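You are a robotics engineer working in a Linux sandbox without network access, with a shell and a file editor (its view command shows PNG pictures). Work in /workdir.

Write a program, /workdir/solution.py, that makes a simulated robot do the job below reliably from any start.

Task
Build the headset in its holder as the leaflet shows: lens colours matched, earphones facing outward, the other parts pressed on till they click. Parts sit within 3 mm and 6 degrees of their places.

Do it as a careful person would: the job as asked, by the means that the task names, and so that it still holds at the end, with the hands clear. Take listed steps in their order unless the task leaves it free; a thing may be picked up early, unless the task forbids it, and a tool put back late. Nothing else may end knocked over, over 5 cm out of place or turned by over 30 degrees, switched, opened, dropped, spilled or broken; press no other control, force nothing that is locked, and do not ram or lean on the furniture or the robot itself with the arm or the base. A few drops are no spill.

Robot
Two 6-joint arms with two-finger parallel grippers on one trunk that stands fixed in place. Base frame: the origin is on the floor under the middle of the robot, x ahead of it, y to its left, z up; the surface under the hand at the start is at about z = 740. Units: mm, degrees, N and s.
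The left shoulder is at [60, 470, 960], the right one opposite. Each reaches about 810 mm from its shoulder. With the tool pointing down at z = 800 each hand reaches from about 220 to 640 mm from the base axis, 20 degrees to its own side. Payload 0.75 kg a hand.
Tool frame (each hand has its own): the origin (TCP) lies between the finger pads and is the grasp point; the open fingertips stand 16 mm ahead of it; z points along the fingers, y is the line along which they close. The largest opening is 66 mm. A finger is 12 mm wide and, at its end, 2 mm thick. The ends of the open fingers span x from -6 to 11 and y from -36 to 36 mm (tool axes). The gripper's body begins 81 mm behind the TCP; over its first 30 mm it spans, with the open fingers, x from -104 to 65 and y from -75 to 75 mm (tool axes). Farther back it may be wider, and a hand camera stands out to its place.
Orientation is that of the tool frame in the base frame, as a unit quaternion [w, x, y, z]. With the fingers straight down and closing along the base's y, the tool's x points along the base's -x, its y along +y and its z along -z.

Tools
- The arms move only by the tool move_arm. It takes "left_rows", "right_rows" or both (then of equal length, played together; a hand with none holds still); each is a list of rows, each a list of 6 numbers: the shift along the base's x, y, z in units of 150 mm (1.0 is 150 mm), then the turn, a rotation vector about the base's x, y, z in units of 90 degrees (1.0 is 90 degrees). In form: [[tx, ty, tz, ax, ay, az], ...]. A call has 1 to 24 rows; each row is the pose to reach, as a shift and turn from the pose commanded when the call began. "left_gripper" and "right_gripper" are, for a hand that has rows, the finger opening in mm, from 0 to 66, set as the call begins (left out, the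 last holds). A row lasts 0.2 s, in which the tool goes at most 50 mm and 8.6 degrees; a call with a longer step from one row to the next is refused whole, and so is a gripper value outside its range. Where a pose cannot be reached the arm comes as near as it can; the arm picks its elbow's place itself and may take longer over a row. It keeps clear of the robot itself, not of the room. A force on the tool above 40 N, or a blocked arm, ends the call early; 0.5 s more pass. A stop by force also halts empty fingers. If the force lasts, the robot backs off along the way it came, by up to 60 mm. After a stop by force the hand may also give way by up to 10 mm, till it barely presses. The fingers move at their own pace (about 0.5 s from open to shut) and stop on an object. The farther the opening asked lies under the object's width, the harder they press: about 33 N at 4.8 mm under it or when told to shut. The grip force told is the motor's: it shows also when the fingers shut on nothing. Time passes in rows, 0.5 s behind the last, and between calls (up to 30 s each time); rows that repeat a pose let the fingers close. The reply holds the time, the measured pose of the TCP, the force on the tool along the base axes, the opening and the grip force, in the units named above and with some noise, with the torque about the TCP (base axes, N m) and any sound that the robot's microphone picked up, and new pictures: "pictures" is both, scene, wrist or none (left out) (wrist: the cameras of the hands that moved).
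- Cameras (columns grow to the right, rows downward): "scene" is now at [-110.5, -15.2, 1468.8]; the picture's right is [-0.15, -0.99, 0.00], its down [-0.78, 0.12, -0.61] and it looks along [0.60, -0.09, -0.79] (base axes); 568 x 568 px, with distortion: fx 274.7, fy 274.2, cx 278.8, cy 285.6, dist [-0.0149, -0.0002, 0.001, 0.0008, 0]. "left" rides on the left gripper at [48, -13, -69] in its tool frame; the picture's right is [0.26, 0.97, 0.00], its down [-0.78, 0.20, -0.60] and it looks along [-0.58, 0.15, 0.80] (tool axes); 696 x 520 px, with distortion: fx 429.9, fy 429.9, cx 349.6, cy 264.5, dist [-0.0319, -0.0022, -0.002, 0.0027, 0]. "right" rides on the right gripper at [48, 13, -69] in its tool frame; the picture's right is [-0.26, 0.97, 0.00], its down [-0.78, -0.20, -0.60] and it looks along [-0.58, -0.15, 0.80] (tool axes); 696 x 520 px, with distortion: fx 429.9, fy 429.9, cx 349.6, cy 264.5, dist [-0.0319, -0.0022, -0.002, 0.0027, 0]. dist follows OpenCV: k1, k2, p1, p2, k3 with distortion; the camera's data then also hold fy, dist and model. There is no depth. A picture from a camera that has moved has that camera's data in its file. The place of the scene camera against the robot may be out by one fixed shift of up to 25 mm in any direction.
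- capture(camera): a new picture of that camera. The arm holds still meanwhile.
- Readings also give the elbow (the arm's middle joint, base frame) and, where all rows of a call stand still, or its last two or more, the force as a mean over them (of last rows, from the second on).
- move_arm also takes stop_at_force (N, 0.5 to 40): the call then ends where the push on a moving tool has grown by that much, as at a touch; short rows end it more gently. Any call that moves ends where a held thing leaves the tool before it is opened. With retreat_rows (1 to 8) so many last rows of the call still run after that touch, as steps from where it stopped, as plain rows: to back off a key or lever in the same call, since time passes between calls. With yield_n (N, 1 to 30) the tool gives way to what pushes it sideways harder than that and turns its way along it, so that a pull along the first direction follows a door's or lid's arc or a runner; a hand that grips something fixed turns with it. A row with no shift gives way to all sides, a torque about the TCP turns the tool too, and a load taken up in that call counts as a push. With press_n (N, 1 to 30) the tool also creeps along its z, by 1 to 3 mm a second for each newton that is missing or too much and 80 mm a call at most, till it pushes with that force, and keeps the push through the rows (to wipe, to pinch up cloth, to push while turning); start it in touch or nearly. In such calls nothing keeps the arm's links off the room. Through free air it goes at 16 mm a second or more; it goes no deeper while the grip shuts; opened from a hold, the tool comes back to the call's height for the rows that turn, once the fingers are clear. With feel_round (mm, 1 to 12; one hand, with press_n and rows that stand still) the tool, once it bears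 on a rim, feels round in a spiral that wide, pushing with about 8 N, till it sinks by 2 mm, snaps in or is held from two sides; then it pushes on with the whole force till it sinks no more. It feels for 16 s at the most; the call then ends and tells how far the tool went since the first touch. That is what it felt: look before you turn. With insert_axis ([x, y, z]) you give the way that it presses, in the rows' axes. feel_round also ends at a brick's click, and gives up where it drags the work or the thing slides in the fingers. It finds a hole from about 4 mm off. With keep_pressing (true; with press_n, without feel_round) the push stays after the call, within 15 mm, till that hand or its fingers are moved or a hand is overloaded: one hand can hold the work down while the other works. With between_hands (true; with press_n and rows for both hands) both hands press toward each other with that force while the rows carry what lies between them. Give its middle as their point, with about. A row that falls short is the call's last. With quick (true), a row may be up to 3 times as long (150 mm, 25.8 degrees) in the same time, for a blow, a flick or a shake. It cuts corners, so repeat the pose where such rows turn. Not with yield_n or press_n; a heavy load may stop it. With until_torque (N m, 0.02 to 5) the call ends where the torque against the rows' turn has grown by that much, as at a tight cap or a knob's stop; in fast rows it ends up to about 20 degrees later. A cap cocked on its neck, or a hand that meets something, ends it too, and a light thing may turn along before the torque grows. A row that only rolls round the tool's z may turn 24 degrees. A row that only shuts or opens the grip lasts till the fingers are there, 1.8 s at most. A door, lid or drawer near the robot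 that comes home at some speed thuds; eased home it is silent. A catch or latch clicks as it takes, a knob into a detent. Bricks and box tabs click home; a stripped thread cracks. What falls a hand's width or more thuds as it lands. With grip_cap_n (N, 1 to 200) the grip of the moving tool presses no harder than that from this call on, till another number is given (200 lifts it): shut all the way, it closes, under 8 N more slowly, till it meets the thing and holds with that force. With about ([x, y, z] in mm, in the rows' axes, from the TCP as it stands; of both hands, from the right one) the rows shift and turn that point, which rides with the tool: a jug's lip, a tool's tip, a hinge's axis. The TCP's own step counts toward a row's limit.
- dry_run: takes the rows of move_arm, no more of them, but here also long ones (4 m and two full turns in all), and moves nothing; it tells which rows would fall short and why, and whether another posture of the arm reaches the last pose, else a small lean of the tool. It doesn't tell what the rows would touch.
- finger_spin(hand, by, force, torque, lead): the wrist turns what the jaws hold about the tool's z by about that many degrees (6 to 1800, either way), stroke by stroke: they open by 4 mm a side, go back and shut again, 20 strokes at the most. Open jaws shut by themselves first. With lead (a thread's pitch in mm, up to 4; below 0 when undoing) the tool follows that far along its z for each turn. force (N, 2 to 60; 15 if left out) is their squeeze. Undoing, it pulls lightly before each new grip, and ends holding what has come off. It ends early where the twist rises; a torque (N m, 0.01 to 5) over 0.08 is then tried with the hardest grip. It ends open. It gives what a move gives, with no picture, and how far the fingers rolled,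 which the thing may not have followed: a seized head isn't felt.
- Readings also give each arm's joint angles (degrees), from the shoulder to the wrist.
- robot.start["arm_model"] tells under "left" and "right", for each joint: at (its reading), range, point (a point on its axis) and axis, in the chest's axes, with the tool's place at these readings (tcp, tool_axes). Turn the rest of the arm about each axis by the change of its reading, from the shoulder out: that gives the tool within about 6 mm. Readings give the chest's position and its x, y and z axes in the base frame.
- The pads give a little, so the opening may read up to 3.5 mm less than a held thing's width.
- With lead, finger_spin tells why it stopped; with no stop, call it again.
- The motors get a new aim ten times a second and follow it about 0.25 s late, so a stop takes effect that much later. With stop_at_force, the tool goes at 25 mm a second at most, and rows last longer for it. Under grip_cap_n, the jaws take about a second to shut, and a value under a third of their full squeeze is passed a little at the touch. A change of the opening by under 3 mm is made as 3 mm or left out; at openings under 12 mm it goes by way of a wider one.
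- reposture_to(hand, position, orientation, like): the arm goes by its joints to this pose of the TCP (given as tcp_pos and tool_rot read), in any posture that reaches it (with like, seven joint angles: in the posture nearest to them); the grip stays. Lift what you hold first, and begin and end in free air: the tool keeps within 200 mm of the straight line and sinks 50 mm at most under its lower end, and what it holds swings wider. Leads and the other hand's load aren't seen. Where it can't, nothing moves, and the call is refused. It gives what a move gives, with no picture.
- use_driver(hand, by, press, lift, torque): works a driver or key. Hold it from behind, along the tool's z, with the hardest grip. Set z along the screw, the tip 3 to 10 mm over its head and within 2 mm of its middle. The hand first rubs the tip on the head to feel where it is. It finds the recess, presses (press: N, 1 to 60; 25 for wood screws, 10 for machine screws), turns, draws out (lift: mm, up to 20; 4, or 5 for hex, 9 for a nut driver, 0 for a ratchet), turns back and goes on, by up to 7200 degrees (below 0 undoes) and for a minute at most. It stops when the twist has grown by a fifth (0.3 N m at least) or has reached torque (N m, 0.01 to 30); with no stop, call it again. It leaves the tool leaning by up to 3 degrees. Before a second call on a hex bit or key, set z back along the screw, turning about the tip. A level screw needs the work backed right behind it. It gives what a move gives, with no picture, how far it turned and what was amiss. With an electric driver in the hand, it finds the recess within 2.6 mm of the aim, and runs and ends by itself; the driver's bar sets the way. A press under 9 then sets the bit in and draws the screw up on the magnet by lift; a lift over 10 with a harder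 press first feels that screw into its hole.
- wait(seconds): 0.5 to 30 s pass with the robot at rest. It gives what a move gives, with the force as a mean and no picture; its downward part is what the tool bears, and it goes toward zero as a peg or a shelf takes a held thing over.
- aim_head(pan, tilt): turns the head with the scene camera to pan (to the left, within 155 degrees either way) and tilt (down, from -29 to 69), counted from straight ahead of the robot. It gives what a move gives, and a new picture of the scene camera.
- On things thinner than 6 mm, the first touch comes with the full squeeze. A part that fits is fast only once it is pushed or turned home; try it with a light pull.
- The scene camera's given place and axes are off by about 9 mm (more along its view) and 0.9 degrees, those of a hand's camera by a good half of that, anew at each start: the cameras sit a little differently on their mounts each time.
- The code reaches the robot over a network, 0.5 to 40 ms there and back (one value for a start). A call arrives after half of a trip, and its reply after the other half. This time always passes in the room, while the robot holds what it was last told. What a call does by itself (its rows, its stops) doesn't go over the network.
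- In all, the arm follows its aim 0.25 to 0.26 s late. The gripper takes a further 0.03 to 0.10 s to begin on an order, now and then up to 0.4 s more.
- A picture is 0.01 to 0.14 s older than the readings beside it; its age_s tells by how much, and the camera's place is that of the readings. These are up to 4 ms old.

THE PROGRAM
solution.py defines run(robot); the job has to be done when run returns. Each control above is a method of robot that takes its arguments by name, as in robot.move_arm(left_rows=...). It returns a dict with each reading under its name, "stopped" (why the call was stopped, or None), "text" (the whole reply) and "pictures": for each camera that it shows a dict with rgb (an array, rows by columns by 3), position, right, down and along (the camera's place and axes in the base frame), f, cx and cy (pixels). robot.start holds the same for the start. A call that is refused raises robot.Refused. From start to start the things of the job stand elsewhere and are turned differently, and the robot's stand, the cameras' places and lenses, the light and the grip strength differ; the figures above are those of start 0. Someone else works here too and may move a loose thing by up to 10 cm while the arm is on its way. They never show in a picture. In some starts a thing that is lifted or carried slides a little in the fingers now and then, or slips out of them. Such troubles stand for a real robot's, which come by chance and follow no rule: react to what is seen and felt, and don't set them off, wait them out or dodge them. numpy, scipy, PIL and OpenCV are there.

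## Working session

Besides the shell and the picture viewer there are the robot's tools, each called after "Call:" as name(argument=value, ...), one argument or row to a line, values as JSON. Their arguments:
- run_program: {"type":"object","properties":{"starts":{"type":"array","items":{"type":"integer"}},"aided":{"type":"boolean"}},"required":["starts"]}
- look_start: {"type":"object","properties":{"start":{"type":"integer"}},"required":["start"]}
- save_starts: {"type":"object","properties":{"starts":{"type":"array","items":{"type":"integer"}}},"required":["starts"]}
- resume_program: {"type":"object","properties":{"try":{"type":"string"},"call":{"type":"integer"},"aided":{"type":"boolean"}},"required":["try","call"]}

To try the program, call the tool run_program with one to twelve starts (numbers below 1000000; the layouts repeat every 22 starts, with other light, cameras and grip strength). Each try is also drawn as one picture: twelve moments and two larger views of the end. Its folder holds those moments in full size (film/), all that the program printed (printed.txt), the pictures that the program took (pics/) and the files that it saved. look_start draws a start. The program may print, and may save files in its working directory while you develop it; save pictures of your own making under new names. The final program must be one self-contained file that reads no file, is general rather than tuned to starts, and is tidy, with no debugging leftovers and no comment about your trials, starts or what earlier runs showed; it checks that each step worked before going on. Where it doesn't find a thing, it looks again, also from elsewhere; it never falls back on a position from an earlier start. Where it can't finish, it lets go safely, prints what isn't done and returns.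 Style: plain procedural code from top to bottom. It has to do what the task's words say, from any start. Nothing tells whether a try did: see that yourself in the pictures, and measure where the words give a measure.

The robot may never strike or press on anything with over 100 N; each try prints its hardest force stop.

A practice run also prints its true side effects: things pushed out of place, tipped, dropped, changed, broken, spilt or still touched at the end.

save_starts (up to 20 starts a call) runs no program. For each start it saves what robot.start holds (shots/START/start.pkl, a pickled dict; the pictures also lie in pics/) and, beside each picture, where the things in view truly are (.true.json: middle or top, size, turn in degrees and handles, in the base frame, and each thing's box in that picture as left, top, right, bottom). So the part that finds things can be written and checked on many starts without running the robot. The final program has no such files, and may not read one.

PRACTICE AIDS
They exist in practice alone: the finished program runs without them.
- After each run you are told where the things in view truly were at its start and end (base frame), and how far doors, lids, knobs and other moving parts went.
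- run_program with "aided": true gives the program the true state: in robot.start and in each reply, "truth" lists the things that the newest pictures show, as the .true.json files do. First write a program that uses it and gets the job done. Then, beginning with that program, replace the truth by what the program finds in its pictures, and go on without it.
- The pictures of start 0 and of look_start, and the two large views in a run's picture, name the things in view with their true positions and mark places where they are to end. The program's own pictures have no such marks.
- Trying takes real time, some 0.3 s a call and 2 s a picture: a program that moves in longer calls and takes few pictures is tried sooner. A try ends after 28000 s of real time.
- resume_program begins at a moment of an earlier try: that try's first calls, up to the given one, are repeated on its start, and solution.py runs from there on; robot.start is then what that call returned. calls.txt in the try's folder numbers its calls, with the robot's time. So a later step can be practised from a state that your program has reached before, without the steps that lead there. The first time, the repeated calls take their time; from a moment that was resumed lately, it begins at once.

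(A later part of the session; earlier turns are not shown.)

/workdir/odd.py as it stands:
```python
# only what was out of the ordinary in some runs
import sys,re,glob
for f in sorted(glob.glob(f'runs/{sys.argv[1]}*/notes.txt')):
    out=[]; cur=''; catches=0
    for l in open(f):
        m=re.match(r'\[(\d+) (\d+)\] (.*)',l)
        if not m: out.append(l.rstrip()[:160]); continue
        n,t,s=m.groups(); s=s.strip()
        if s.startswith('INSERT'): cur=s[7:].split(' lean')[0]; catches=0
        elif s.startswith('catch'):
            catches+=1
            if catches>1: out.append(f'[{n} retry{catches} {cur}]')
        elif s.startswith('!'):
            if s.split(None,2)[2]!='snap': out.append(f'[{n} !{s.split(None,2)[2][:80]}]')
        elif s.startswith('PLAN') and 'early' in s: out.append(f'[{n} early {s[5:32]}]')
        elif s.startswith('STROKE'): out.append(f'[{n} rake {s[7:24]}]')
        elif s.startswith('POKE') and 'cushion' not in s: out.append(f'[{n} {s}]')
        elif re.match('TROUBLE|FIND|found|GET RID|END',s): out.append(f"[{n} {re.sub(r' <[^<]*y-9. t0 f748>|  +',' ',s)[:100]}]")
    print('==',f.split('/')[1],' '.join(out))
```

```bash
cd /workdir; cat src/5find.py
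```

```text
# ---------------------------------------------------------------- finding things on the table

REGION = (200.0, 860.0, -620.0, 520.0)
WORK_AREA = np.array([(-256, -520), (400, 366)])
MISTAKEN = {name: [] for name in PARTS}
MISSED = dict.fromkeys(MODELS, 0)


def colour_features(rgb):
    """How dark, light, blue and orange some colours are; all four are zero for the wood of the table."""
    total = rgb.sum(-1) + 20
    warm, red = (rgb[..., 0] - rgb[..., 2]) / total, (rgb[..., 0] - rgb[..., 1]) / total
    blue, orange = np.clip((-warm - 0.05) / 0.1, 0, 1), np.clip((red - 0.14) / 0.08, 0, 1)
    plain = np.clip(np.maximum((0.12 - warm) / 0.06, (200 - total) / 60), 0, 1) * (1 - blue) * (1 - orange)
    shade = np.pi / 2 * np.clip(np.log(total / 130) / np.log(480 / 130), 0, 1)
    return np.stack([plain * np.cos(shade), plain * np.sin(shade), blue, orange], -1).astype(np.float32)


def survey_picture(view, camera):
    """Adds to a view its colour features, with the light taken out by the table's colour, and what is already explained."""
    rgb = cv2.GaussianBlur(view["rgb"], (0, 0), 0.6)
    total = rgb.sum(-1) + 20
    wood = rgb[((rgb[..., 0] - rgb[..., 2]) / total > 0.07) & ((rgb[..., 0] - rgb[..., 1]) / total < 0.11) & (total > 170)]
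    view["features"] = colour_features(rgb * WOOD / (np.median(wood, axis=0) if len(wood) > 2000 else WOOD))
    _, scene, up = scene_of(camera)
    grid = np.stack(np.meshgrid(*(np.arange(0, n, 4.0) for n in view["size"])), -1)
    taken = (cast(view, scene[1:], up, grid.reshape(-1, 2))[1] >= 0).reshape(grid.shape[:2]).astype(np.uint8)
    view["free"] = 1.0 - cv2.dilate(cv2.resize(taken, tuple(view["size"]), interpolation=cv2.INTER_NEAREST), np.ones((7, 7))).astype(np.float32)
    view["features"] *= view["free"][..., None]
    view["small"] = {}


def from_above(view, C, image, height, cell):
    """An image laid out on a level plane over the region of the work, and the places of its cells."""
    x, y = np.meshgrid(np.arange(*REGION[:2], cell), np.arange(*REGION[2:], cell), indexing="ij")
    places = np.stack([x, y, np.full(x.shape, height)], -1)
    pixels = project(view, apply(inv(C), places)).astype(np.float32)
    return cv2.remap(image, np.clip(pixels, -9, 9999), None, cv2.INTER_LINEAR), places


def in_work_area(places):
    local = places[..., :2] - where("body")[:2, 3]
    return ((local > WORK_AREA[0]) & (local < WORK_AREA[1])).all(-1)


def likely_places(view, C, model, height):
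    """The few places where the picture shows a patch of about the model's size and colour."""
    radius = np.sort(np.ptp(model["points"], axis=0))[1:].mean() / 2
    look = sum(colour_features(0.85 * s["colour"]) * np.sort(np.ptp(s["points"], axis=0))[1:].prod() for s in model["solids"])
    image, places = from_above(view, C, view["features"] @ (look / norm(look)).astype(np.float32), height, max(2.0, radius / 10))
    sigma = 0.7 * min(radius / 2, 10)
    patch = cv2.GaussianBlur(image, (0, 0), sigma) - 0.8 * cv2.GaussianBlur(image, (0, 0), 2 * sigma)
    peaks = (patch == cv2.dilate(patch, np.ones((9, 9)))) & (patch > 0.06)
    if "body" in known():
        peaks &= in_work_area(places)
    return places[peaks][np.argsort(-patch[peaks])[:8]]


def overlap(view, C, model, T, reach):
    """Slides a model's silhouette about in the picture; gives its best likeness (0 to 1) and its pose there."""
    in_camera = inv(C) @ T
    corners = project(view, apply(in_camera, model["points"]))
    stride = max(1, int(np.ptp(corners, axis=0).max() / 30))
    low, high = (corners.min(0) / stride).astype(int) - 4, (corners.max(0) / stride).astype(int) + 5
    if (high < 0).any() or (low * stride > view["size"]).any() or stride > 30:
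        return 0.0, T
    grid = (np.stack(np.meshgrid(np.arange(low[0], high[0]), np.arange(low[1], high[1])), -1) + 0.5) * stride - 0.5
    _, owner, colour = cast(view, [(model, in_camera)], C[2, :3], grid.reshape(-1, 2))
    drawn = cv2.GaussianBlur(colour_features(colour).reshape(*grid.shape[:2], 4), (0, 0), 0.6)
    window = cv2.dilate((owner >= 0).reshape(grid.shape[:2]).astype(np.float32), np.ones((7, 7)))
    if stride not in view["small"]:
        small = cv2.blur(view["features"], (stride, stride))[stride // 2::stride, stride // 2::stride]
        view["small"][stride] = np.pad(small, ((80, 80), (80, 80), (0, 0)))
    n = int(np.clip(reach * view["f"][0] / in_camera[2, 3] / stride, 2, 30))
    field = view["small"][stride][low[1] - n + 80:high[1] + n + 80, low[0] - n + 80:high[0] + n + 80]
    score = 2 * cv2.matchTemplate(field, drawn, cv2.TM_CCORR) / (cv2.matchTemplate((field ** 2).sum(2), window, cv2.TM_CCORR) + (drawn ** 2).sum() + 1)
    y, x = np.unravel_index(score.argmax(), score.shape)
    centre = apply(T, model["points"]).mean(0)
    ray = C[:3, :3] @ rays(view, project(view, apply(inv(C), centre)) + np.array([x - n, y - n]) * stride)
    return float(score[y, x]), pose(C[:3, 3] + ray * (centre[2] - C[2, 3]) / ray[2] - centre) @ T


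def guesses(view, C, name, ways_up, place):
    """The few likeliest poses of a thing that lies on the table about some place, each with its likeness to the picture."""
    model, found = MODELS[name], []
    for rest in ways_up:
        centre, size = middle(name, rest), np.ptp(apply(rest, model["points"]), axis=0).max()
        tried = [overlap(view, C, model, pose([*place[:2], TABLE]) @ turn("z", yaw) @ pose(-centre * [1, 1, 0]) @ rest, 0.45 * size)
                 for yaw in ([0] if alike_all_round(name, rest) else range(0, 360, 15))]
        for k, (score, T) in enumerate(tried):
            if score > 0.3 and score >= max(tried[k - 1][0], tried[(k + 1) % len(tried)][0]):
                found.append(max((overlap(view, C, model, nudged(T, np.r_[0, 0, 0, 0, 0, yaw]), 0.15 * size)
                                  for yaw in ([0] if alike_all_round(name, rest) else (-5, 0, 5))), key=first))
    return sorted(found, key=first, reverse=True)[:3 + len(ways_up)]


def alike_all_round(name, T):
    return name in PARTS and PARTS[name]["round"] and abs(T[2, 2]) > 0.95


def rests(name):
    return [rest for rest, _ in PARTS[name]["rests"]]


def middle(name, T):
    points = MODELS[name]["points"]
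    return apply(T, (points.min(0) + points.max(0)) / 2)


def lay(name, camera, T):
    """Believes that a thing lies on the table, about where a camera shows it; close by another thing, it may lean on that."""
    leaning = name in SMALL and clearance(placed(T, MODELS[name]["points"] @ np.eye(3, 4)), obstacles(name), 0) < 3
    believe(name, camera, inv(where(camera)) @ T, [0] * 6)
    attach(name, None, [4, 4, 0, 0, 0, 0 if alike_all_round(name, T) else 5])
    doubt(name, [0, 0, 4, 9, 9, 0])
    constrain(name, None, T, [1e3, 1e3, 1.5, 9, 9, 1e3] if leaning else [1e3, 1e3, 0.2, 0.3, 0.3, 1e3])


def colour_shows(view, camera, name):
    """Whether the picture has blue or orange where a lens part should have it."""
    T = relative(name, camera)[0]
    corners = project(view, apply(T, MODELS[name]["points"]))
    pixels = np.stack(np.meshgrid(*np.linspace(corners.min(0), corners.max(0), 50).T), -1).reshape(-1, 2)
    colour = cast(view, [(MODELS[name], T)], where(camera)[2, :3], pixels)[2]
    drawn = colour_features(colour)[:, 2:] * (colour.max(1, keepdims=True) > 60)
    return (drawn * sample(view["features"], pixels[None])[0, :, 2:]).sum() > 0.25 * drawn.sum() + 15


def identify(view, camera, name, ways_up):
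    """Tries guesses at a thing's pose against the picture's edges; gives the best score and pose for each likely place."""
    C, before, found = where(camera), copy.deepcopy(BELIEF), []
    places = likely_places(view, C, MODELS[name], TABLE + middle(name, ways_up[0])[2])
    by_place = sorted(filter(None, (guesses(view, C, name, ways_up, place) for place in places)), key=lambda some: -some[0][0])
    for some in by_place[:4]:
        best = (0.0, some[0][1])
        for T in (T for score, T in some if score > max(0.4, some[0][0] - 0.1, by_place[0][0][0] - 0.25)):
            lay(name, camera, T)
            fit = fit_picture(view, camera, [name]).get(name, 0.0)
            if fit > FITS and ("lens" not in name or colour_shows(view, camera, name)):
                best = max(best, (overlap(view, where(camera), MODELS[name], where(name), 0)[0] * np.sqrt(fit), where(name)), key=first)
            BELIEF.update(copy.deepcopy(before))
        found.append(best)
    return found


def spot_parts(view, camera, names, any_way_up=False):
    """Adds to the belief those of the named parts that a picture shows clearly enough; a later picture has to confirm them.
    Small ones have to show more clearly, and so has any part at a place where it was wrongly seen before."""
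    survey_picture(view, camera)
    found = [(score, T, name) for name in names if name not in known()
             for score, T in identify(view, camera, name, rests(name)[:None if any_way_up else 1]) if in_work_area(middle(name, T))]
    taken = []
    for score, T, name in sorted(found, key=first, reverse=True):
        enough = (0.68 - 0.08 * any_way_up if name in SMALL else 0.42) + 0.05 * sum(norm(middle(name, T) - place) < 20 for place in MISTAKEN[name])
        if score > enough and name not in known() and all(norm(middle(name, T) - place) > 25 for place in taken):
            lay(name, camera, T)
            fit_picture(view, camera, [name])
            taken.append(middle(name, T))
            MISSED[name] = 2


def lies_turned_round(view, camera, name):
    """Whether a loose part fits a picture better when turned round; if so, that is believed from now on."""
    before, T, tried = copy.deepcopy(BELIEF), where(name), []
    centre = pose(middle(name, T))
    for yaw in (0, 180):
        lay(name, camera, centre @ turn("z", yaw) @ inv(centre) @ T)
        tried.append((fit_picture(view, camera, [name]).get(name, 0), copy.deepcopy(BELIEF)))
        BELIEF.update(copy.deepcopy(before))
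    if tried[1][0] > 1.07 * tried[0][0]:
        BELIEF.update(tried[1][1])
    return tried[1][0] > 1.07 * tried[0][0]


def find_leaflet(view, camera):
    """The leaflet leans somewhere behind the body: a light sheet with bare table before and beside its foot."""
    along, up = np.linspace(-200, 200, 15), np.array([8, 25, 45, 70])
    inside = [(0, y, 8) for y in along] + [(0, y, z) for y in (-203, 203) for z in up]
    outside = [(0, y, -10) for y in along] + [(0, y, z) for y in (-220, 220) for z in up]
    marks = apply(LEAFLET_LEAN, inside + outside)
    light = np.where(view["free"] > 0, view["features"][..., 1], 0.5).astype(np.float32)
    feet = np.stack(np.meshgrid(np.arange(70, 380, 5), np.arange(-260, 260, 8), [0]), -1).reshape(-1, 1, 3)
    best = (0.0, None)
    for yaw in range(-30, 31, 2):
        seen = sample(light, project(view, apply(relative("body", camera)[0], feet + apply(turn("z", yaw), marks))))
        score = seen[:, :len(inside)].mean(1) - seen[:, len(inside):].mean(1)
        best = max(best, (score.max(), pose(feet[score.argmax(), 0]) @ turn("z", yaw)), key=first)
    if best[0] > 0.25:
        believe("leaflet", "body", best[1], [0] * 6)
```

```bash
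cd /workdir; rm -rf src_v9; cp -r src src_v9; grep -n "the held" runs/02[459]*/notes.txt | cut -c1-200
```

```text
runs/024_start114/notes.txt:405:[494 789]   ! move_arm  stopped in row 4 (right hand): the held thing left the tool; the commanded pose is now the measured one
runs/024_start114/notes.txt:406:[494 789] TROUBLE the right arm stopped: stopped in row 4 (right hand): the held thing left the tool; the commanded pose is now the measured one
```

Call:
run_program(
  starts=[164,165,166,167,168,169,170,171,172,173,174,175],
)

```text
start 164: the program ran to its end; ended at 884 s after 556 calls; force stops 0; side effects: none; picture: runs/032_start164/film.png
truly, at the start (base frame, mm): earphone middle [458.0, 27.0, 758.0], turned -21.0 degrees; earphone middle [327.0, -302.0, 758.0], turned -73.0 degrees; nose guard middle [272.0, 119.0, 747.0], turned 102.0 degrees; blue lens barrel middle [396.0, 172.0, 753.0], turned 23.0 degrees; orange lens barrel middle [580.0, 46.0, 753.0], turned 39.0 degrees; blue lens ring middle [367.0, -176.0, 745.0], turned 99.0 degrees; orange lens ring middle [338.0, 43.0, 745.0], turned -105.0 degrees; face cushion middle [538.0, 157.0, 759.0], turned 169.0 degrees; strap arm middle [417.0, -293.0, 808.0], turned 0.0 degrees; strap arm middle [477.0, -293.0, 808.0], turned 0.0 degrees; head band middle [660.0, -370.0, 761.0], turned -23.0 degrees; strap dial middle [474.0, -375.0, 747.0], turned -58.0 degrees; headset body middle [497.0, -115.0, 777.0], turned -90.0 degrees; leaflet middle [756.0, -50.0, 873.0], turned -91.0 degrees
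truly, at the end (base frame, mm): earphone middle [498.0, -208.0, 856.0], turned -89.0 degrees; earphone middle [496.0, -23.0, 856.0], turned 90.0 degrees; nose guard middle [463.0, -115.0, 800.0], turned 90.0 degrees; blue lens barrel middle [500.0, -83.0, 801.0], turned 83.0 degrees; orange lens barrel middle [500.0, -147.0, 801.0], turned -153.0 degrees; blue lens ring middle [500.0, -83.0, 814.0], turned 163.0 degrees; orange lens ring middle [500.0, -147.0, 814.0], turned -75.0 degrees; face cushion middle [497.0, -115.0, 807.0], turned -90.0 degrees; strap arm middle [496.0, -28.0, 852.0], turned -90.0 degrees; strap arm middle [497.0, -202.0, 852.0], turned 91.0 degrees; head band middle [497.0, -115.0, 943.0], turned 90.0 degrees; strap dial middle [497.0, -115.0, 985.0], turned -72.0 degrees; short divider middle [557.0, -680.0, 766.0], turned -90.0 degrees; short divider middle [597.0, -680.0, 766.0], turned -90.0 degrees

start 165: the program ran to its end; ended at 868 s after 545 calls; force stops 0; side effects: none; picture: runs/032_start165/film.png
truly, at the start (base frame, mm): earphone middle [395.0, -248.0, 758.0], turned 98.0 degrees; earphone middle [517.0, -380.0, 758.0], turned -38.0 degrees; nose guard middle [596.0, -279.0, 747.0], turned 130.0 degrees; blue lens barrel middle [413.0, 196.0, 753.0], turned 50.0 degrees; orange lens barrel middle [421.0, -167.0, 753.0], turned -112.0 degrees; blue lens ring middle [348.0, 98.0, 745.0], turned -122.0 degrees; orange lens ring middle [359.0, -79.0, 745.0], turned 168.0 degrees; face cushion middle [573.0, 111.0, 759.0], turned 59.0 degrees; strap arm middle [467.0, -293.0, 808.0], turned 0.0 degrees; strap arm middle [527.0, -293.0, 808.0], turned 0.0 degrees; head band middle [662.0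, -465.0, 761.0], turned -110.0 degrees; strap dial middle [435.0, 87.0, 747.0], turned -116.0 degrees; headset body middle [547.0, -115.0, 777.0], turned -90.0 degrees
truly, at the end (base frame, mm): earphone middle [547.0, -21.0, 856.0], turned 89.0 degrees; earphone middle [547.0, -207.0, 856.0], turned -91.0 degrees; nose guard middle [513.0, -114.0, 800.0], turned 89.0 degrees; blue lens barrel middle [550.0, -82.0, 801.0], turned -89.0 degrees; orange lens barrel middle [550.0, -146.0, 801.0], turned -66.0 degrees; blue lens ring middle [550.0, -82.0, 814.0], turned -105.0 degrees; orange lens ring middle [550.0, -146.0, 814.0], turned 65.0 degrees; face cushion middle [547.0, -114.0, 807.0], turned -90.0 degrees; strap arm middle [547.0, -27.0, 852.0], turned -91.0 degrees; strap arm middle [547.0, -201.0, 852.0], turned 89.0 degrees; head band middle [547.0, -114.0, 943.0], turned 90.0 degrees; strap dial middle [547.0, -114.0, 985.0], turned -177.0 degrees

start 166: the program ran to its end; ended at 976 s after 616 calls; force stops 0; side effects: none; picture: runs/032_start166/film.png
truly, at the start (base frame, mm): earphone middle [404.0, -26.0, 758.0], turned -2.0 degrees; earphone middle [513.0, -208.0, 758.0], turned -96.0 degrees; nose guard middle [381.0, 68.0, 747.0], turned 97.0 degrees; blue lens barrel middle [633.0, 270.0, 753.0], turned 58.0 degrees; orange lens barrel middle [401.0, 290.0, 753.0], turned -148.0 degrees; blue lens ring middle [360.0, 147.0, 745.0], turned -83.0 degrees; orange lens ring middle [429.0, 150.0, 745.0], turned -95.0 degrees; face cushion middle [517.0, 242.0, 759.0], turned 90.0 degrees; strap arm middle [467.0, -143.0, 808.0], turned 0.0 degrees; strap arm middle [527.0, -143.0, 808.0], turned 0.0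 degrees; head band middle [639.0, -310.0, 761.0], turned -98.0 degrees; strap dial middle [674.0, 140.0, 747.0], turned 112.0 degrees; headset body middle [547.0, 35.0, 777.0], turned -90.0 degrees
truly, at the end (base frame, mm): earphone middle [546.0, 127.0, 856.0], turned 90.0 degrees; earphone middle [547.0, -58.0, 856.0], turned -91.0 degrees; nose guard middle [513.0, 34.0, 800.0], turned -90.0 degrees; blue lens barrel middle [550.0, 67.0, 801.0], turned -2.0 degrees; orange lens barrel middle [550.0, 2.0, 801.0], turned -71.0 degrees; blue lens ring middle [550.0, 67.0, 814.0], turned -160.0 degrees; orange lens ring middle [550.0, 2.0, 814.0], turned -154.0 degrees; face cushion middle [547.0, 34.0, 807.0], turned -90.0 degrees; strap arm middle [547.0, 121.0, 852.0], turned -90.0 degrees; strap arm middle [547.0, -53.0, 852.0], turned -92.0 degrees; head band middle [547.0, 34.0, 943.0], turned 90.0 degrees; strap dial middle [547.0, 34.0, 985.0], turned 78.0 degrees; short divider middle [607.0, -530.0, 766.0], turned -90.0 degrees; short divider middle [647.0, -530.0, 766.0], turned -90.0 degrees

start 167: the program ran to its end; ended at 921 s after 563 calls; force stops 0; side effects: none; picture: runs/032_start167/film.png
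truly, at the start (base frame, mm): earphone middle [321.0, -53.0, 758.0], turned 103.0 degrees; earphone middle [575.0, -210.0, 758.0], turned -119.0 degrees; nose guard middle [330.0, -159.0, 747.0], turned 105.0 degrees; blue lens barrel middle [437.0, 99.0, 753.0], turned 157.0 degrees; orange lens barrel middle [435.0, 210.0, 753.0], turned 14.0 degrees; blue lens ring middle [395.0, -150.0, 745.0], turned 97.0 degrees; orange lens ring middle [331.0, 51.0, 745.0], turned -74.0 degrees; face cushion middle [586.0, 179.0, 759.0], turned -87.0 degrees; strap arm middle [417.0, -243.0, 808.0], turned 0.0 degrees; strap arm middle [477.0, -243.0, 808.0], turned 0.0 degrees; head band middle [597.0, -348.0, 761.0], turned -124.0 degrees; strap dial middle [294.0, -235.0, 747.0], turned -25.0 degrees; headset body middle [497.0, -65.0, 777.0], turned -90.0 degrees
truly, at the end (base frame, mm): earphone middle [496.0, -159.0, 856.0], turned -90.0 degrees; earphone middle [496.0, 26.0, 856.0], turned 90.0 degrees; nose guard middle [462.0, -66.0, 800.0], turned 89.0 degrees; blue lens barrel middle [499.0, -34.0, 801.0], turned -141.0 degrees; orange lens barrel middle [499.0, -98.0, 801.0], turned 73.0 degrees; blue lens ring middle [499.0, -34.0, 814.0], turned -172.0 degrees; orange lens ring middle [499.0, -98.0, 814.0], turned -150.0 degrees; face cushion middle [496.0, -66.0, 807.0], turned -90.0 degrees; strap arm middle [496.0, 21.0, 852.0], turned 90.0 degrees; strap arm middle [496.0, -153.0, 852.0], turned -90.0 degrees; head band middle [496.0, -66.0, 943.0], turned 90.0 degrees; strap dial middle [496.0, -66.0, 985.0], turned -128.0 degrees; short divider middle [557.0, -630.0, 766.0], turned -90.0 degrees; short divider middle [597.0, -630.0, 766.0], turned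 -90.0 degrees; long divider middle [637.0, -630.0, 766.0], turned -90.0 degrees

start 168: the program ran to its end; ended at 774 s after 511 calls; force stops 0; side effects: none; picture: runs/032_start168/film.png
truly, at the start (base frame, mm): earphone middle [451.0, -122.0, 758.0], turned 26.0 degrees; earphone middle [672.0, -155.0, 758.0], turned -164.0 degrees; nose guard middle [536.0, 151.0, 747.0], turned 6.0 degrees; blue lens barrel middle [352.0, 137.0, 753.0], turned -22.0 degrees; orange lens barrel middle [644.0, 142.0, 753.0], turned 146.0 degrees; blue lens ring middle [437.0, -34.0, 745.0], turned 6.0 degrees; orange lens ring middle [365.0, 31.0, 745.0], turned -166.0 degrees; face cushion middle [411.0, 276.0, 759.0], turned 155.0 degrees; strap arm middle [467.0, -193.0, 808.0], turned 0.0 degrees; strap arm middle [527.0, -193.0, 808.0], turned 0.0 degrees; head band middle [505.0, -392.0, 761.0], turned -165.0 degrees; strap dial middle [569.0, 206.0, 747.0], turned 75.0 degrees; headset body middle [547.0, -15.0, 777.0], turned -90.0 degrees
truly, at the end (base frame, mm): earphone middle [546.0, 77.0, 856.0], turned 91.0 degrees; earphone middle [546.0, -108.0, 856.0], turned -90.0 degrees; nose guard middle [512.0, -15.0, 800.0], turned 91.0 degrees; blue lens barrel middle [549.0, 17.0, 801.0], turned 98.0 degrees; orange lens barrel middle [549.0, -47.0, 801.0], turned 147.0 degrees; blue lens ring middle [549.0, 17.0, 814.0], turned -24.0 degrees; orange lens ring middle [549.0, -47.0, 814.0], turned 136.0 degrees; face cushion middle [546.0, -15.0, 807.0], turned -90.0 degrees; strap arm middle [546.0, 72.0, 852.0], turned 91.0 degrees; strap arm middle [546.0, -102.0, 852.0], turned -90.0 degrees; head band middle [546.0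, -15.0, 943.0], turned 90.0 degrees; strap dial middle [546.0, -15.0, 985.0], turned 90.0 degrees; short divider middle [607.0, -580.0, 766.0], turned -90.0 degrees; short divider middle [647.0, -580.0, 766.0], turned -90.0 degrees

start 169: the program ran to its end; ended at 947 s after 573 calls; force stops 1, the hardest at 40 N; side effects: none; picture: runs/032_start169/film.png
truly, at the start (base frame, mm): earphone middle [373.0, -278.0, 758.0], turned 0.0 degrees; earphone middle [435.0, -28.0, 758.0], turned -175.0 degrees; nose guard middle [410.0, -192.0, 747.0], turned -66.0 degrees; blue lens barrel middle [364.0, 45.0, 753.0], turned -145.0 degrees; orange lens barrel middle [435.0, 218.0, 753.0], turned 72.0 degrees; blue lens ring middle [393.0, -116.0, 745.0], turned 29.0 degrees; orange lens ring middle [445.0, 51.0, 745.0], turned 130.0 degrees; face cushion middle [612.0, 212.0, 759.0], turned 123.0 degrees; strap arm middle [467.0, -193.0, 808.0], turned 0.0 degrees; strap arm middle [527.0, -193.0, 808.0], turned 0.0 degrees; head band middle [626.0, -270.0, 761.0], turned 78.0 degrees; strap dial middle [659.0, -86.0, 747.0], turned -75.0 degrees; headset body middle [547.0, -15.0, 777.0], turned -90.0 degrees
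truly, at the end (base frame, mm): earphone middle [546.0, -108.0, 856.0], turned -89.0 degrees; earphone middle [546.0, 77.0, 856.0], turned 90.0 degrees; nose guard middle [512.0, -16.0, 800.0], turned -91.0 degrees; blue lens barrel middle [549.0, 16.0, 801.0], turned 126.0 degrees; orange lens barrel middle [549.0, -48.0, 801.0], turned 146.0 degrees; blue lens ring middle [549.0, 16.0, 814.0], turned 15.0 degrees; orange lens ring middle [549.0, -48.0, 814.0], turned 132.0 degrees; face cushion middle [546.0, -16.0, 807.0], turned -90.0 degrees; strap arm middle [546.0, 71.0, 852.0], turned -90.0 degrees; strap arm middle [546.0, -103.0, 852.0], turned -89.0 degrees; head band middle [546.0, -16.0, 943.0], turned 90.0 degrees; strap dial middle [546.0, -16.0, 985.0], turned -67.0 degrees; short divider middle [607.0, -580.0, 766.0], turned -90.0 degrees; short divider middle [647.0, -580.0, 766.0], turned -90.0 degrees

start 170: the program ran to its end; ended at 814 s after 522 calls; force stops 0; side effects: none; picture: runs/032_start170/film.png
truly, at the start (base frame, mm): earphone middle [579.0, -123.0, 758.0], turned -19.0 degrees; earphone middle [373.0, -76.0, 758.0], turned -158.0 degrees; nose guard middle [316.0, -255.0, 747.0], turned -28.0 degrees; blue lens barrel middle [614.0, 164.0, 753.0], turned 38.0 degrees; orange lens barrel middle [308.0, 280.0, 753.0], turned 3.0 degrees; blue lens ring middle [323.0, 179.0, 745.0], turned 24.0 degrees; orange lens ring middle [315.0, 21.0, 745.0], turned 11.0 degrees; face cushion middle [510.0, 269.0, 759.0], turned 176.0 degrees; strap arm middle [417.0, -143.0, 808.0], turned 0.0 degrees; strap arm middle [477.0, -143.0, 808.0], turned 0.0 degrees; head band middle [460.0, -306.0, 761.0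], turned 29.0 degrees; strap dial middle [532.0, 181.0, 747.0], turned 88.0 degrees; headset body middle [497.0, 35.0, 777.0], turned -90.0 degrees
truly, at the end (base frame, mm): earphone middle [496.0, 128.0, 856.0], turned 91.0 degrees; earphone middle [497.0, -57.0, 856.0], turned -90.0 degrees; nose guard middle [463.0, 35.0, 800.0], turned 89.0 degrees; blue lens barrel middle [500.0, 67.0, 801.0], turned 68.0 degrees; orange lens barrel middle [500.0, 3.0, 801.0], turned 124.0 degrees; blue lens ring middle [500.0, 67.0, 814.0], turned 158.0 degrees; orange lens ring middle [500.0, 3.0, 814.0], turned -20.0 degrees; face cushion middle [497.0, 35.0, 807.0], turned -90.0 degrees; strap arm middle [497.0, 122.0, 852.0], turned 91.0 degrees; strap arm middle [496.0, -52.0, 852.0], turned -90.0 degrees; head band middle [497.0, 35.0, 943.0], turned 90.0 degrees; strap dial middle [497.0, 35.0, 985.0], turned 134.0 degrees; short divider middle [557.0, -530.0, 766.0], turned -90.0 degrees; short divider middle [597.0, -530.0, 766.0], turned -90.0 degrees; long divider middle [637.0, -530.0, 766.0], turned -90.0 degrees

start 171: the program ran to its end; ended at 737 s after 464 calls; force stops 0; side effects: none; picture: runs/032_start171/film.png
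truly, at the start (base frame, mm): earphone middle [354.0, -325.0, 758.0], turned -119.0 degrees; earphone middle [329.0, -55.0, 758.0], turned -149.0 degrees; nose guard middle [418.0, 246.0, 747.0], turned -111.0 degrees; blue lens barrel middle [349.0, 197.0, 753.0], turned 7.0 degrees; orange lens barrel middle [399.0, 131.0, 753.0], turned 177.0 degrees; blue lens ring middle [332.0, -256.0, 745.0], turned -26.0 degrees; orange lens ring middle [388.0, -142.0, 745.0], turned 2.0 degrees; face cushion middle [585.0, 142.0, 759.0], turned 12.0 degrees; strap arm middle [417.0, -243.0, 808.0], turned 0.0 degrees; strap arm middle [477.0, -243.0, 808.0], turned 0.0 degrees; head band middle [715.0, -361.0, 761.0], turned 160.0 degrees; strap dial middle [303.0, 130.0, 747.0], turned 172.0 degrees; headset body middle [497.0, -65.0, 777.0], turned -90.0 degrees
truly, at the end (base frame, mm): earphone middle [496.0, -159.0, 856.0], turned -90.0 degrees; earphone middle [496.0, 27.0, 856.0], turned 90.0 degrees; nose guard middle [462.0, -66.0, 800.0], turned 88.0 degrees; blue lens barrel middle [499.0, -34.0, 801.0], turned 66.0 degrees; orange lens barrel middle [499.0, -98.0, 801.0], turned 102.0 degrees; blue lens ring middle [499.0, -34.0, 814.0], turned 63.0 degrees; orange lens ring middle [499.0, -98.0, 814.0], turned -164.0 degrees; face cushion middle [496.0, -66.0, 807.0], turned -90.0 degrees; strap arm middle [496.0, 21.0, 852.0], turned 90.0 degrees; strap arm middle [496.0, -153.0, 852.0], turned -90.0 degrees; head band middle [496.0, -66.0, 943.0], turned 90.0 degrees; strap dial middle [496.0, -66.0, 985.0], turned 142.0 degrees; short divider middle [557.0, -630.0, 766.0], turned -90.0 degrees; short divider middle [597.0, -630.0, 766.0], turned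 -90.0 degrees

start 172: the program ran to its end; ended at 921 s after 555 calls; force stops 0; side effects: none; picture: runs/032_start172/film.png
truly, at the start (base frame, mm): earphone middle [348.0, -22.0, 758.0], turned 124.0 degrees; earphone middle [307.0, 147.0, 758.0], turned -99.0 degrees; nose guard middle [625.0, 72.0, 747.0], turned 126.0 degrees; blue lens barrel middle [333.0, 394.0, 753.0], turned -177.0 degrees; orange lens barrel middle [577.0, 283.0, 753.0], turned -22.0 degrees; blue lens ring middle [320.0, 305.0, 745.0], turned -135.0 degrees; orange lens ring middle [297.0, -128.0, 745.0], turned 77.0 degrees; face cushion middle [451.0, 293.0, 759.0], turned 119.0 degrees; strap arm middle [417.0, -93.0, 808.0], turned 0.0 degrees; strap arm middle [477.0, -93.0, 808.0], turned 0.0 degrees; head band middle [572.0, -237.0, 761.0], turned 67.0 degrees; strap dial middle [432.0, -269.0, 747.0], turned -138.0 degrees; headset body middle [497.0, 85.0, 777.0], turned -90.0 degrees
truly, at the end (base frame, mm): earphone middle [496.0, -8.0, 856.0], turned -90.0 degrees; earphone middle [495.0, 177.0, 856.0], turned 91.0 degrees; nose guard middle [462.0, 84.0, 800.0], turned -90.0 degrees; blue lens barrel middle [499.0, 116.0, 801.0], turned -5.0 degrees; orange lens barrel middle [499.0, 52.0, 801.0], turned 33.0 degrees; blue lens ring middle [499.0, 116.0, 814.0], turned 59.0 degrees; orange lens ring middle [499.0, 52.0, 814.0], turned 106.0 degrees; face cushion middle [496.0, 84.0, 807.0], turned -90.0 degrees; strap arm middle [496.0, 171.0, 852.0], turned 91.0 degrees; strap arm middle [496.0, -3.0, 852.0], turned -90.0 degrees; head band middle [496.0, 84.0, 943.0], turned 90.0 degrees; strap dial middle [496.0, 84.0, 985.0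], turned 178.0 degrees; short divider middle [557.0, -480.0, 766.0], turned -90.0 degrees; short divider middle [597.0, -480.0, 766.0], turned -90.0 degrees; long divider middle [637.0, -480.0, 766.0], turned -90.0 degrees

start 173: the program ran to its end; ended at 917 s after 569 calls; force stops 0; side effects: none; picture: runs/032_start173/film.png
truly, at the start (base frame, mm): earphone middle [359.0, -139.0, 758.0], turned -105.0 degrees; earphone middle [298.0, 126.0, 758.0], turned 131.0 degrees; nose guard middle [527.0, -219.0, 747.0], turned -6.0 degrees; blue lens barrel middle [455.0, 297.0, 753.0], turned 30.0 degrees; orange lens barrel middle [362.0, 219.0, 753.0], turned 101.0 degrees; blue lens ring middle [607.0, -2.0, 745.0], turned -111.0 degrees; orange lens ring middle [338.0, 32.0, 745.0], turned -135.0 degrees; face cushion middle [496.0, 175.0, 759.0], turned 3.0 degrees; strap arm middle [417.0, -193.0, 808.0], turned 0.0 degrees; strap arm middle [477.0, -193.0, 808.0], turned 0.0 degrees; head band middle [556.0, -333.0, 761.0], turned 176.0 degrees; strap dial middle [613.0, -113.0, 747.0], turned -103.0 degrees; headset body middle [497.0, -15.0, 777.0], turned -90.0 degrees
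truly, at the end (base frame, mm): earphone middle [496.0, 77.0, 856.0], turned 90.0 degrees; earphone middle [497.0, -109.0, 856.0], turned -91.0 degrees; nose guard middle [462.0, -16.0, 800.0], turned -90.0 degrees; blue lens barrel middle [499.0, 16.0, 801.0], turned 150.0 degrees; orange lens barrel middle [499.0, -48.0, 801.0], turned 147.0 degrees; blue lens ring middle [499.0, 16.0, 814.0], turned -135.0 degrees; orange lens ring middle [499.0, -48.0, 814.0], turned 165.0 degrees; face cushion middle [496.0, -16.0, 807.0], turned -90.0 degrees; strap arm middle [496.0, 71.0, 852.0], turned 90.0 degrees; strap arm middle [496.0, -103.0, 852.0], turned 89.0 degrees; head band middle [496.0, -16.0, 943.0], turned 90.0 degrees; strap dial middle [496.0, -16.0, 985.0], turned -163.0 degrees; short divider middle [557.0, -580.0, 766.0], turned -90.0 degrees; short divider middle [597.0, -580.0, 766.0], turned -90.0 degrees; long divider middle [637.0, -580.0, 766.0], turned -90.0 degrees

start 174: the program ran to its end; ended at 998 s after 612 calls; force stops 0; side effects: none; picture: runs/032_start174/film.png
truly, at the start (base frame, mm): earphone middle [410.0, 125.0, 758.0], turned -117.0 degrees; earphone middle [473.0, 124.0, 758.0], turned 22.0 degrees; nose guard middle [358.0, -32.0, 747.0], turned -165.0 degrees; blue lens barrel middle [308.0, 281.0, 753.0], turned 120.0 degrees; orange lens barrel middle [641.0, 135.0, 753.0], turned 105.0 degrees; blue lens ring middle [345.0, 209.0, 745.0], turned 179.0 degrees; orange lens ring middle [333.0, 50.0, 745.0], turned 103.0 degrees; face cushion middle [495.0, 257.0, 759.0], turned 100.0 degrees; strap arm middle [467.0, -193.0, 808.0], turned 0.0 degrees; strap arm middle [527.0, -193.0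, 808.0], turned 0.0 degrees; head band middle [682.0, -281.0, 761.0], turned -73.0 degrees; strap dial middle [452.0, -324.0, 747.0], turned 161.0 degrees; headset body middle [547.0, -15.0, 777.0], turned -90.0 degrees
truly, at the end (base frame, mm): earphone middle [546.0, -108.0, 856.0], turned -90.0 degrees; earphone middle [546.0, 77.0, 856.0], turned 90.0 degrees; nose guard middle [512.0, -16.0, 800.0], turned 90.0 degrees; blue lens barrel middle [549.0, 16.0, 801.0], turned -57.0 degrees; orange lens barrel middle [549.0, -48.0, 801.0], turned 105.0 degrees; blue lens ring middle [549.0, 16.0, 814.0], turned -120.0 degrees; orange lens ring middle [549.0, -48.0, 814.0], turned 59.0 degrees; face cushion middle [546.0, -16.0, 807.0], turned -90.0 degrees; strap arm middle [546.0, 71.0, 852.0], turned -90.0 degrees; strap arm middle [546.0, -103.0, 852.0], turned -90.0 degrees; head band middle [546.0, -16.0, 943.0], turned 90.0 degrees; strap dial middle [546.0, -16.0, 985.0], turned 72.0 degrees; short divider middle [607.0, -580.0, 766.0], turned -90.0 degrees; short divider middle [647.0, -580.0, 766.0], turned -90.0 degrees

start 175: the program ran to its end; ended at 872 s after 538 calls; force stops 0; side effects: none; picture: runs/032_start175/film.png
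truly, at the start (base frame, mm): earphone middle [311.0, 116.0, 758.0], turned -162.0 degrees; earphone middle [304.0, -70.0, 758.0], turned 139.0 degrees; nose guard middle [340.0, 261.0, 747.0], turned -175.0 degrees; blue lens barrel middle [331.0, 202.0, 753.0], turned -158.0 degrees; orange lens barrel middle [276.0, 26.0, 753.0], turned -130.0 degrees; blue lens ring middle [384.0, -113.0, 745.0], turned 118.0 degrees; orange lens ring middle [372.0, -26.0, 745.0], turned -23.0 degrees; face cushion middle [478.0, 170.0, 759.0], turned -154.0 degrees; strap arm middle [417.0, -243.0, 808.0], turned 0.0 degrees; strap arm middle [477.0, -243.0, 808.0], turned 0.0 degrees; head band middle [606.0, -254.0, 761.0], turned 90.0 degrees; strap dial middle [515.0, -405.0, 747.0], turned 135.0 degrees; headset body middle [497.0, -65.0, 777.0], turned -90.0 degrees
truly, at the end (base frame, mm): earphone middle [496.0, 27.0, 856.0], turned 90.0 degrees; earphone middle [496.0, -158.0, 856.0], turned -90.0 degrees; nose guard middle [462.0, -66.0, 800.0], turned 89.0 degrees; blue lens barrel middle [499.0, -34.0, 801.0], turned -83.0 degrees; orange lens barrel middle [499.0, -98.0, 801.0], turned 125.0 degrees; blue lens ring middle [499.0, -34.0, 814.0], turned 74.0 degrees; orange lens ring middle [499.0, -98.0, 814.0], turned -34.0 degrees; face cushion middle [496.0, -66.0, 807.0], turned -90.0 degrees; strap arm middle [496.0, 21.0, 852.0], turned 90.0 degrees; strap arm middle [496.0, -153.0, 852.0], turned -90.0 degrees; head band middle [496.0, -66.0, 943.0], turned 90.0 degrees; strap dial middle [496.0, -66.0, 985.0], turned 44.0 degrees; short divider middle [557.0, -630.0, 766.0], turned -90.0 degrees; short divider middle [597.0, -630.0, 766.0], turned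 -90.0 degrees
```

```bash
cd /workdir; python3 odd.py 032 | sed -E 's/\[[0-9]{2} (FIND|found)[^]]*\]+( tilt [0-9]+\])?//g'; cat > t_ways.py <<'E'
import sys,re,glob
for f in sorted(glob.glob(f'runs/{sys.argv[1]}*/notes.txt')):
    for l in open(f):
        m=re.search(r'\[(\d+) \d+\] WAY (\w+) (\d) \[(.*)\] (\S+) (\d+) (\d+)',l)
        if m and float(m[5])<0: print(f.split('/')[1],m.groups())
        if 'OVER' in l:
            v=[x for x in l.split()[3:] if not re.match('(bluelensb|leftstrap|rightstra)',x)]; v.pop(1)
            n=[[float(y) for y in x.split(':')[1].split('/')] for x in v]
            if max(a for a,b in n)>2.3 or max(b for a,b in n)>4.6: print(f.split('/')[1],v)
E
python3 t_ways.py 032; for s in 169; do grep -v ' obs ' runs/032_start$s/notes.txt | grep -B22 -A22 'passed its limit' | cut -c1-170 | head -70; done
```

```text
== 032_start164   [525 retry2 strap dial right] [556 END {'clicks': 10, 'pops': 0}]
== 032_start165     [516 retry2 strap dial right] [545 END {'clicks': 10, 'pops': 0}]
== 032_start166       [54 early strap dial 10.82 left 1447 ] [79 TROUBLE the nose guard isn't where it was]   [505 retry2 right earphone right] [616 END {'clicks': 10, 'pops': 0}]
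== 032_start167   [68 early left earphone 5.05 right 13] [111 TROUBLE the nose guard isn't where it was] [115 FIND nose guard [380. -30. 747.]] [121 found [404. -83. 747.] tilt 89] [563 END {'clicks': 10, 'pops': 0}]
== 032_start168     [50 early right earphone 6.26 right 1] [511 END {'clicks': 10, 'pops': 0}]
== 032_start169 [37 early strap dial inf left 0 body ] [37 rake strap dial (np.fl]   [176 !stopped in row 4 (left hand): the force on the tool passed its limit at 40 N (th] [176 TROUBLE the left arm stopped: stopped in row 4 (left hand): the force on the tool passed its limit a] [179 GET RID orange lens barrel] [186 FIND orange lens barrel [441. 180. 753.]] [191 found [441. 179. 753.] tilt 0] [573 END {'clicks': 10, 'pops': 0}]
== 032_start170   [45 early left earphone 4.81 right 80] [493 retry2 strap dial left] [522 END {'clicks': 10, 'pops': 0}]
== 032_start171     [464 END {'clicks': 10, 'pops': 0}]
== 032_start172   [45 rake nose guard (np.fl] [85 retry2 left strap arm left] [100 FIND nose guard [614. 137. 747.]] [105 found [614. 139. 747.] tilt 89] [555 END {'clicks': 10, 'pops': 0}]
== 032_start173   [45 rake blue lens ring (n]   [90 early strap dial 7.39 right 2120 ] [157 FIND right earphone [296. 130. 758.]] [162 found [388. 149. 758.] tilt 0] [569 END {'clicks': 10, 'pops': 0}]
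== 032_start174     [47 rake head band (np.flo]   [265 retry2 orange lens ring right] [534 retry2 head band right] [549 POKE head band] [612 END {'clicks': 10, 'pops': 0}]
== 032_start175   [91 TROUBLE the nose guard isn't where it was]  [100 found [276. 279. 747.] tilt 89] [538 END {'clicks': 10, 'pops': 0}]
032_start169 ('179', 'left', '4', '-0.1 12. ', '-0.1', '0', '39')
[140 254] INSERT blue lens barrel left lean 30 [ 40.  55.  55.  14.  42. 154.]
[143 264]  grip 0.68 40.4 [-0.  -0.3 32.2 -0.8 -0.1  0.4]  
[143 264]  catch [-0.7  0.7]
[147 269]   bear l 6 [-7.  7.  6.] [ 0.7 -0.7  5.4 -3.3 -3.9 -0.3]  
[148 272]   bear l 6 [ 9. -8. -0.] [-0.8  0.6  5.3 -3.9 -4.  -0.2]  
[149 274]   bear l 8 [-2.  3.  6.] [-0.9  1.3  4.3  0.3  0.  -0.2]  
[150 274]  grip 0.72 40.4 [-0.1  0.4  4.   1.1  0.5 -0.3]  
[151 276]   bear l 7 [-6.  4.  5.] [-0.1  0.3  3.2  0.3 -0.3 -0.1]  
[152 278]   bear l 12 [ 8. -6.  9.] [-0.1  0.2  2.4  0.3 -0.5 -0.1]  
[153 280]   ! move_arm snap 
[153 280]   bear l 18 [ 10. -10.  11.] [-0.1  0.4 -0.1  0.5 -0.2 -0.1]  
[154 282]   bear l 6 [ 4. -2.  9.] [ 0.2  0.3 -0.1  0.5 -0.4 -0.1]  
[155 282]  grip 0.73 40.4 [ 0.1  0.2  0.1  1.  -0.3 -0.1]  
[157 285]  let go [ 0.5  0.6 -0.2  1.1 -0.5 -0.2]  
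[158 285] MARK build orange lens barrel
[158 285] PLAN orange lens barrel 4.96 left 881 body [  3. -32.  48.] 
[158 285] TAKE orange lens barrel left 881 lean 37
[168 296]  grip 0.73 40.3 [432. 219. 790.]  
[168 296] INSERT orange lens barrel left lean 37 [ 45.  62.  43.  14.  39. 158.]
[170 301]  grip 0.64 40.3 [-3.3 -1.5 30.8  0.9  0.4 -0.4]  
[170 301]  catch [-0.7  0.7]
[175 308]   bear l 6 [-2.  1.  7.] [ 1.7 -1.8  5.5 -4.  -3.8 -0.2]  
[176 309]   ! move_arm  stopped in row 4 (left hand): the force on the tool passed its limit at 40 N (the readings are from after the stop); the commanded pose is now the
[176 309] TROUBLE the left arm stopped: stopped in row 4 (left hand): the force on the tool passed its limit at 40 N (the readings are from after the stop); the commanded
[179 312] GET RID orange lens barrel
[179 312] WAY left 4 [-0.1 12. ] -0.1 0 39
[181 316]  grip 0.72 40.3 [443. 179. 789.]  
[185 322]  let go [440. 180. 753.]  
[186 322] FIND orange lens barrel [441. 180. 753.]  
[191 327]  found [441. 179. 753.]   tilt 0
[191 327] MARK build orange lens barrel
[191 327] PLAN orange lens barrel 5.01 left 942 body [  3. -32.  48.] 
[191 327] TAKE orange lens barrel left 942 lean 44
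[202 341]  grip 0.6 40.3 [441. 177. 790.]  
[202 341] INSERT orange lens barrel left lean 44 [ 44.  59.  51.  24.  28. -31.]
[202 341] WAY left 4 [12. 12.] 12.0 0 40
[204 345]  grip 0.51 40.3 [-4.3 -2.5 29.2  0.3  0.  -0.4]  
[210 358]  BESIDE [-3.5 -0.7 28.8  1.2  0.3 -0.3]  
[210 358]  catch [ 0.7 -0.7]
[214 364]   bear l 6 [ 4. -3.  5.] [-0.8  0.5  5.6  3.6  3.4 -0.1]  
[215 366]   bear l 6 [-10.  10.   6.] [ 0.7 -0.5  5.6  4.   3.8  0.1]  
[216 368]   bear l 8 [ 6. -6.  3.] [ 1.2 -1.   4.7 -0.  -0.1  0. ]  
[217 368]  grip 0.43 40.3 [ 0.3 -0.5  4.8 -1.8 -1.   0.1]  
[218 373]   bear l 7 [-6.  4.  5.] [-0.1 -0.3  4.1  0.1  0.  -0.3]  
[219 375]   bear l 12 [ 2. -3.  8.] [-0.  -0.5  3.7 -0.   0.  -0.3]  
[220 376]   bear l 18 [ 8. -9. 13.] [-0.6 -0.1  2.6  0.2 -0.1 -0.4]  
```

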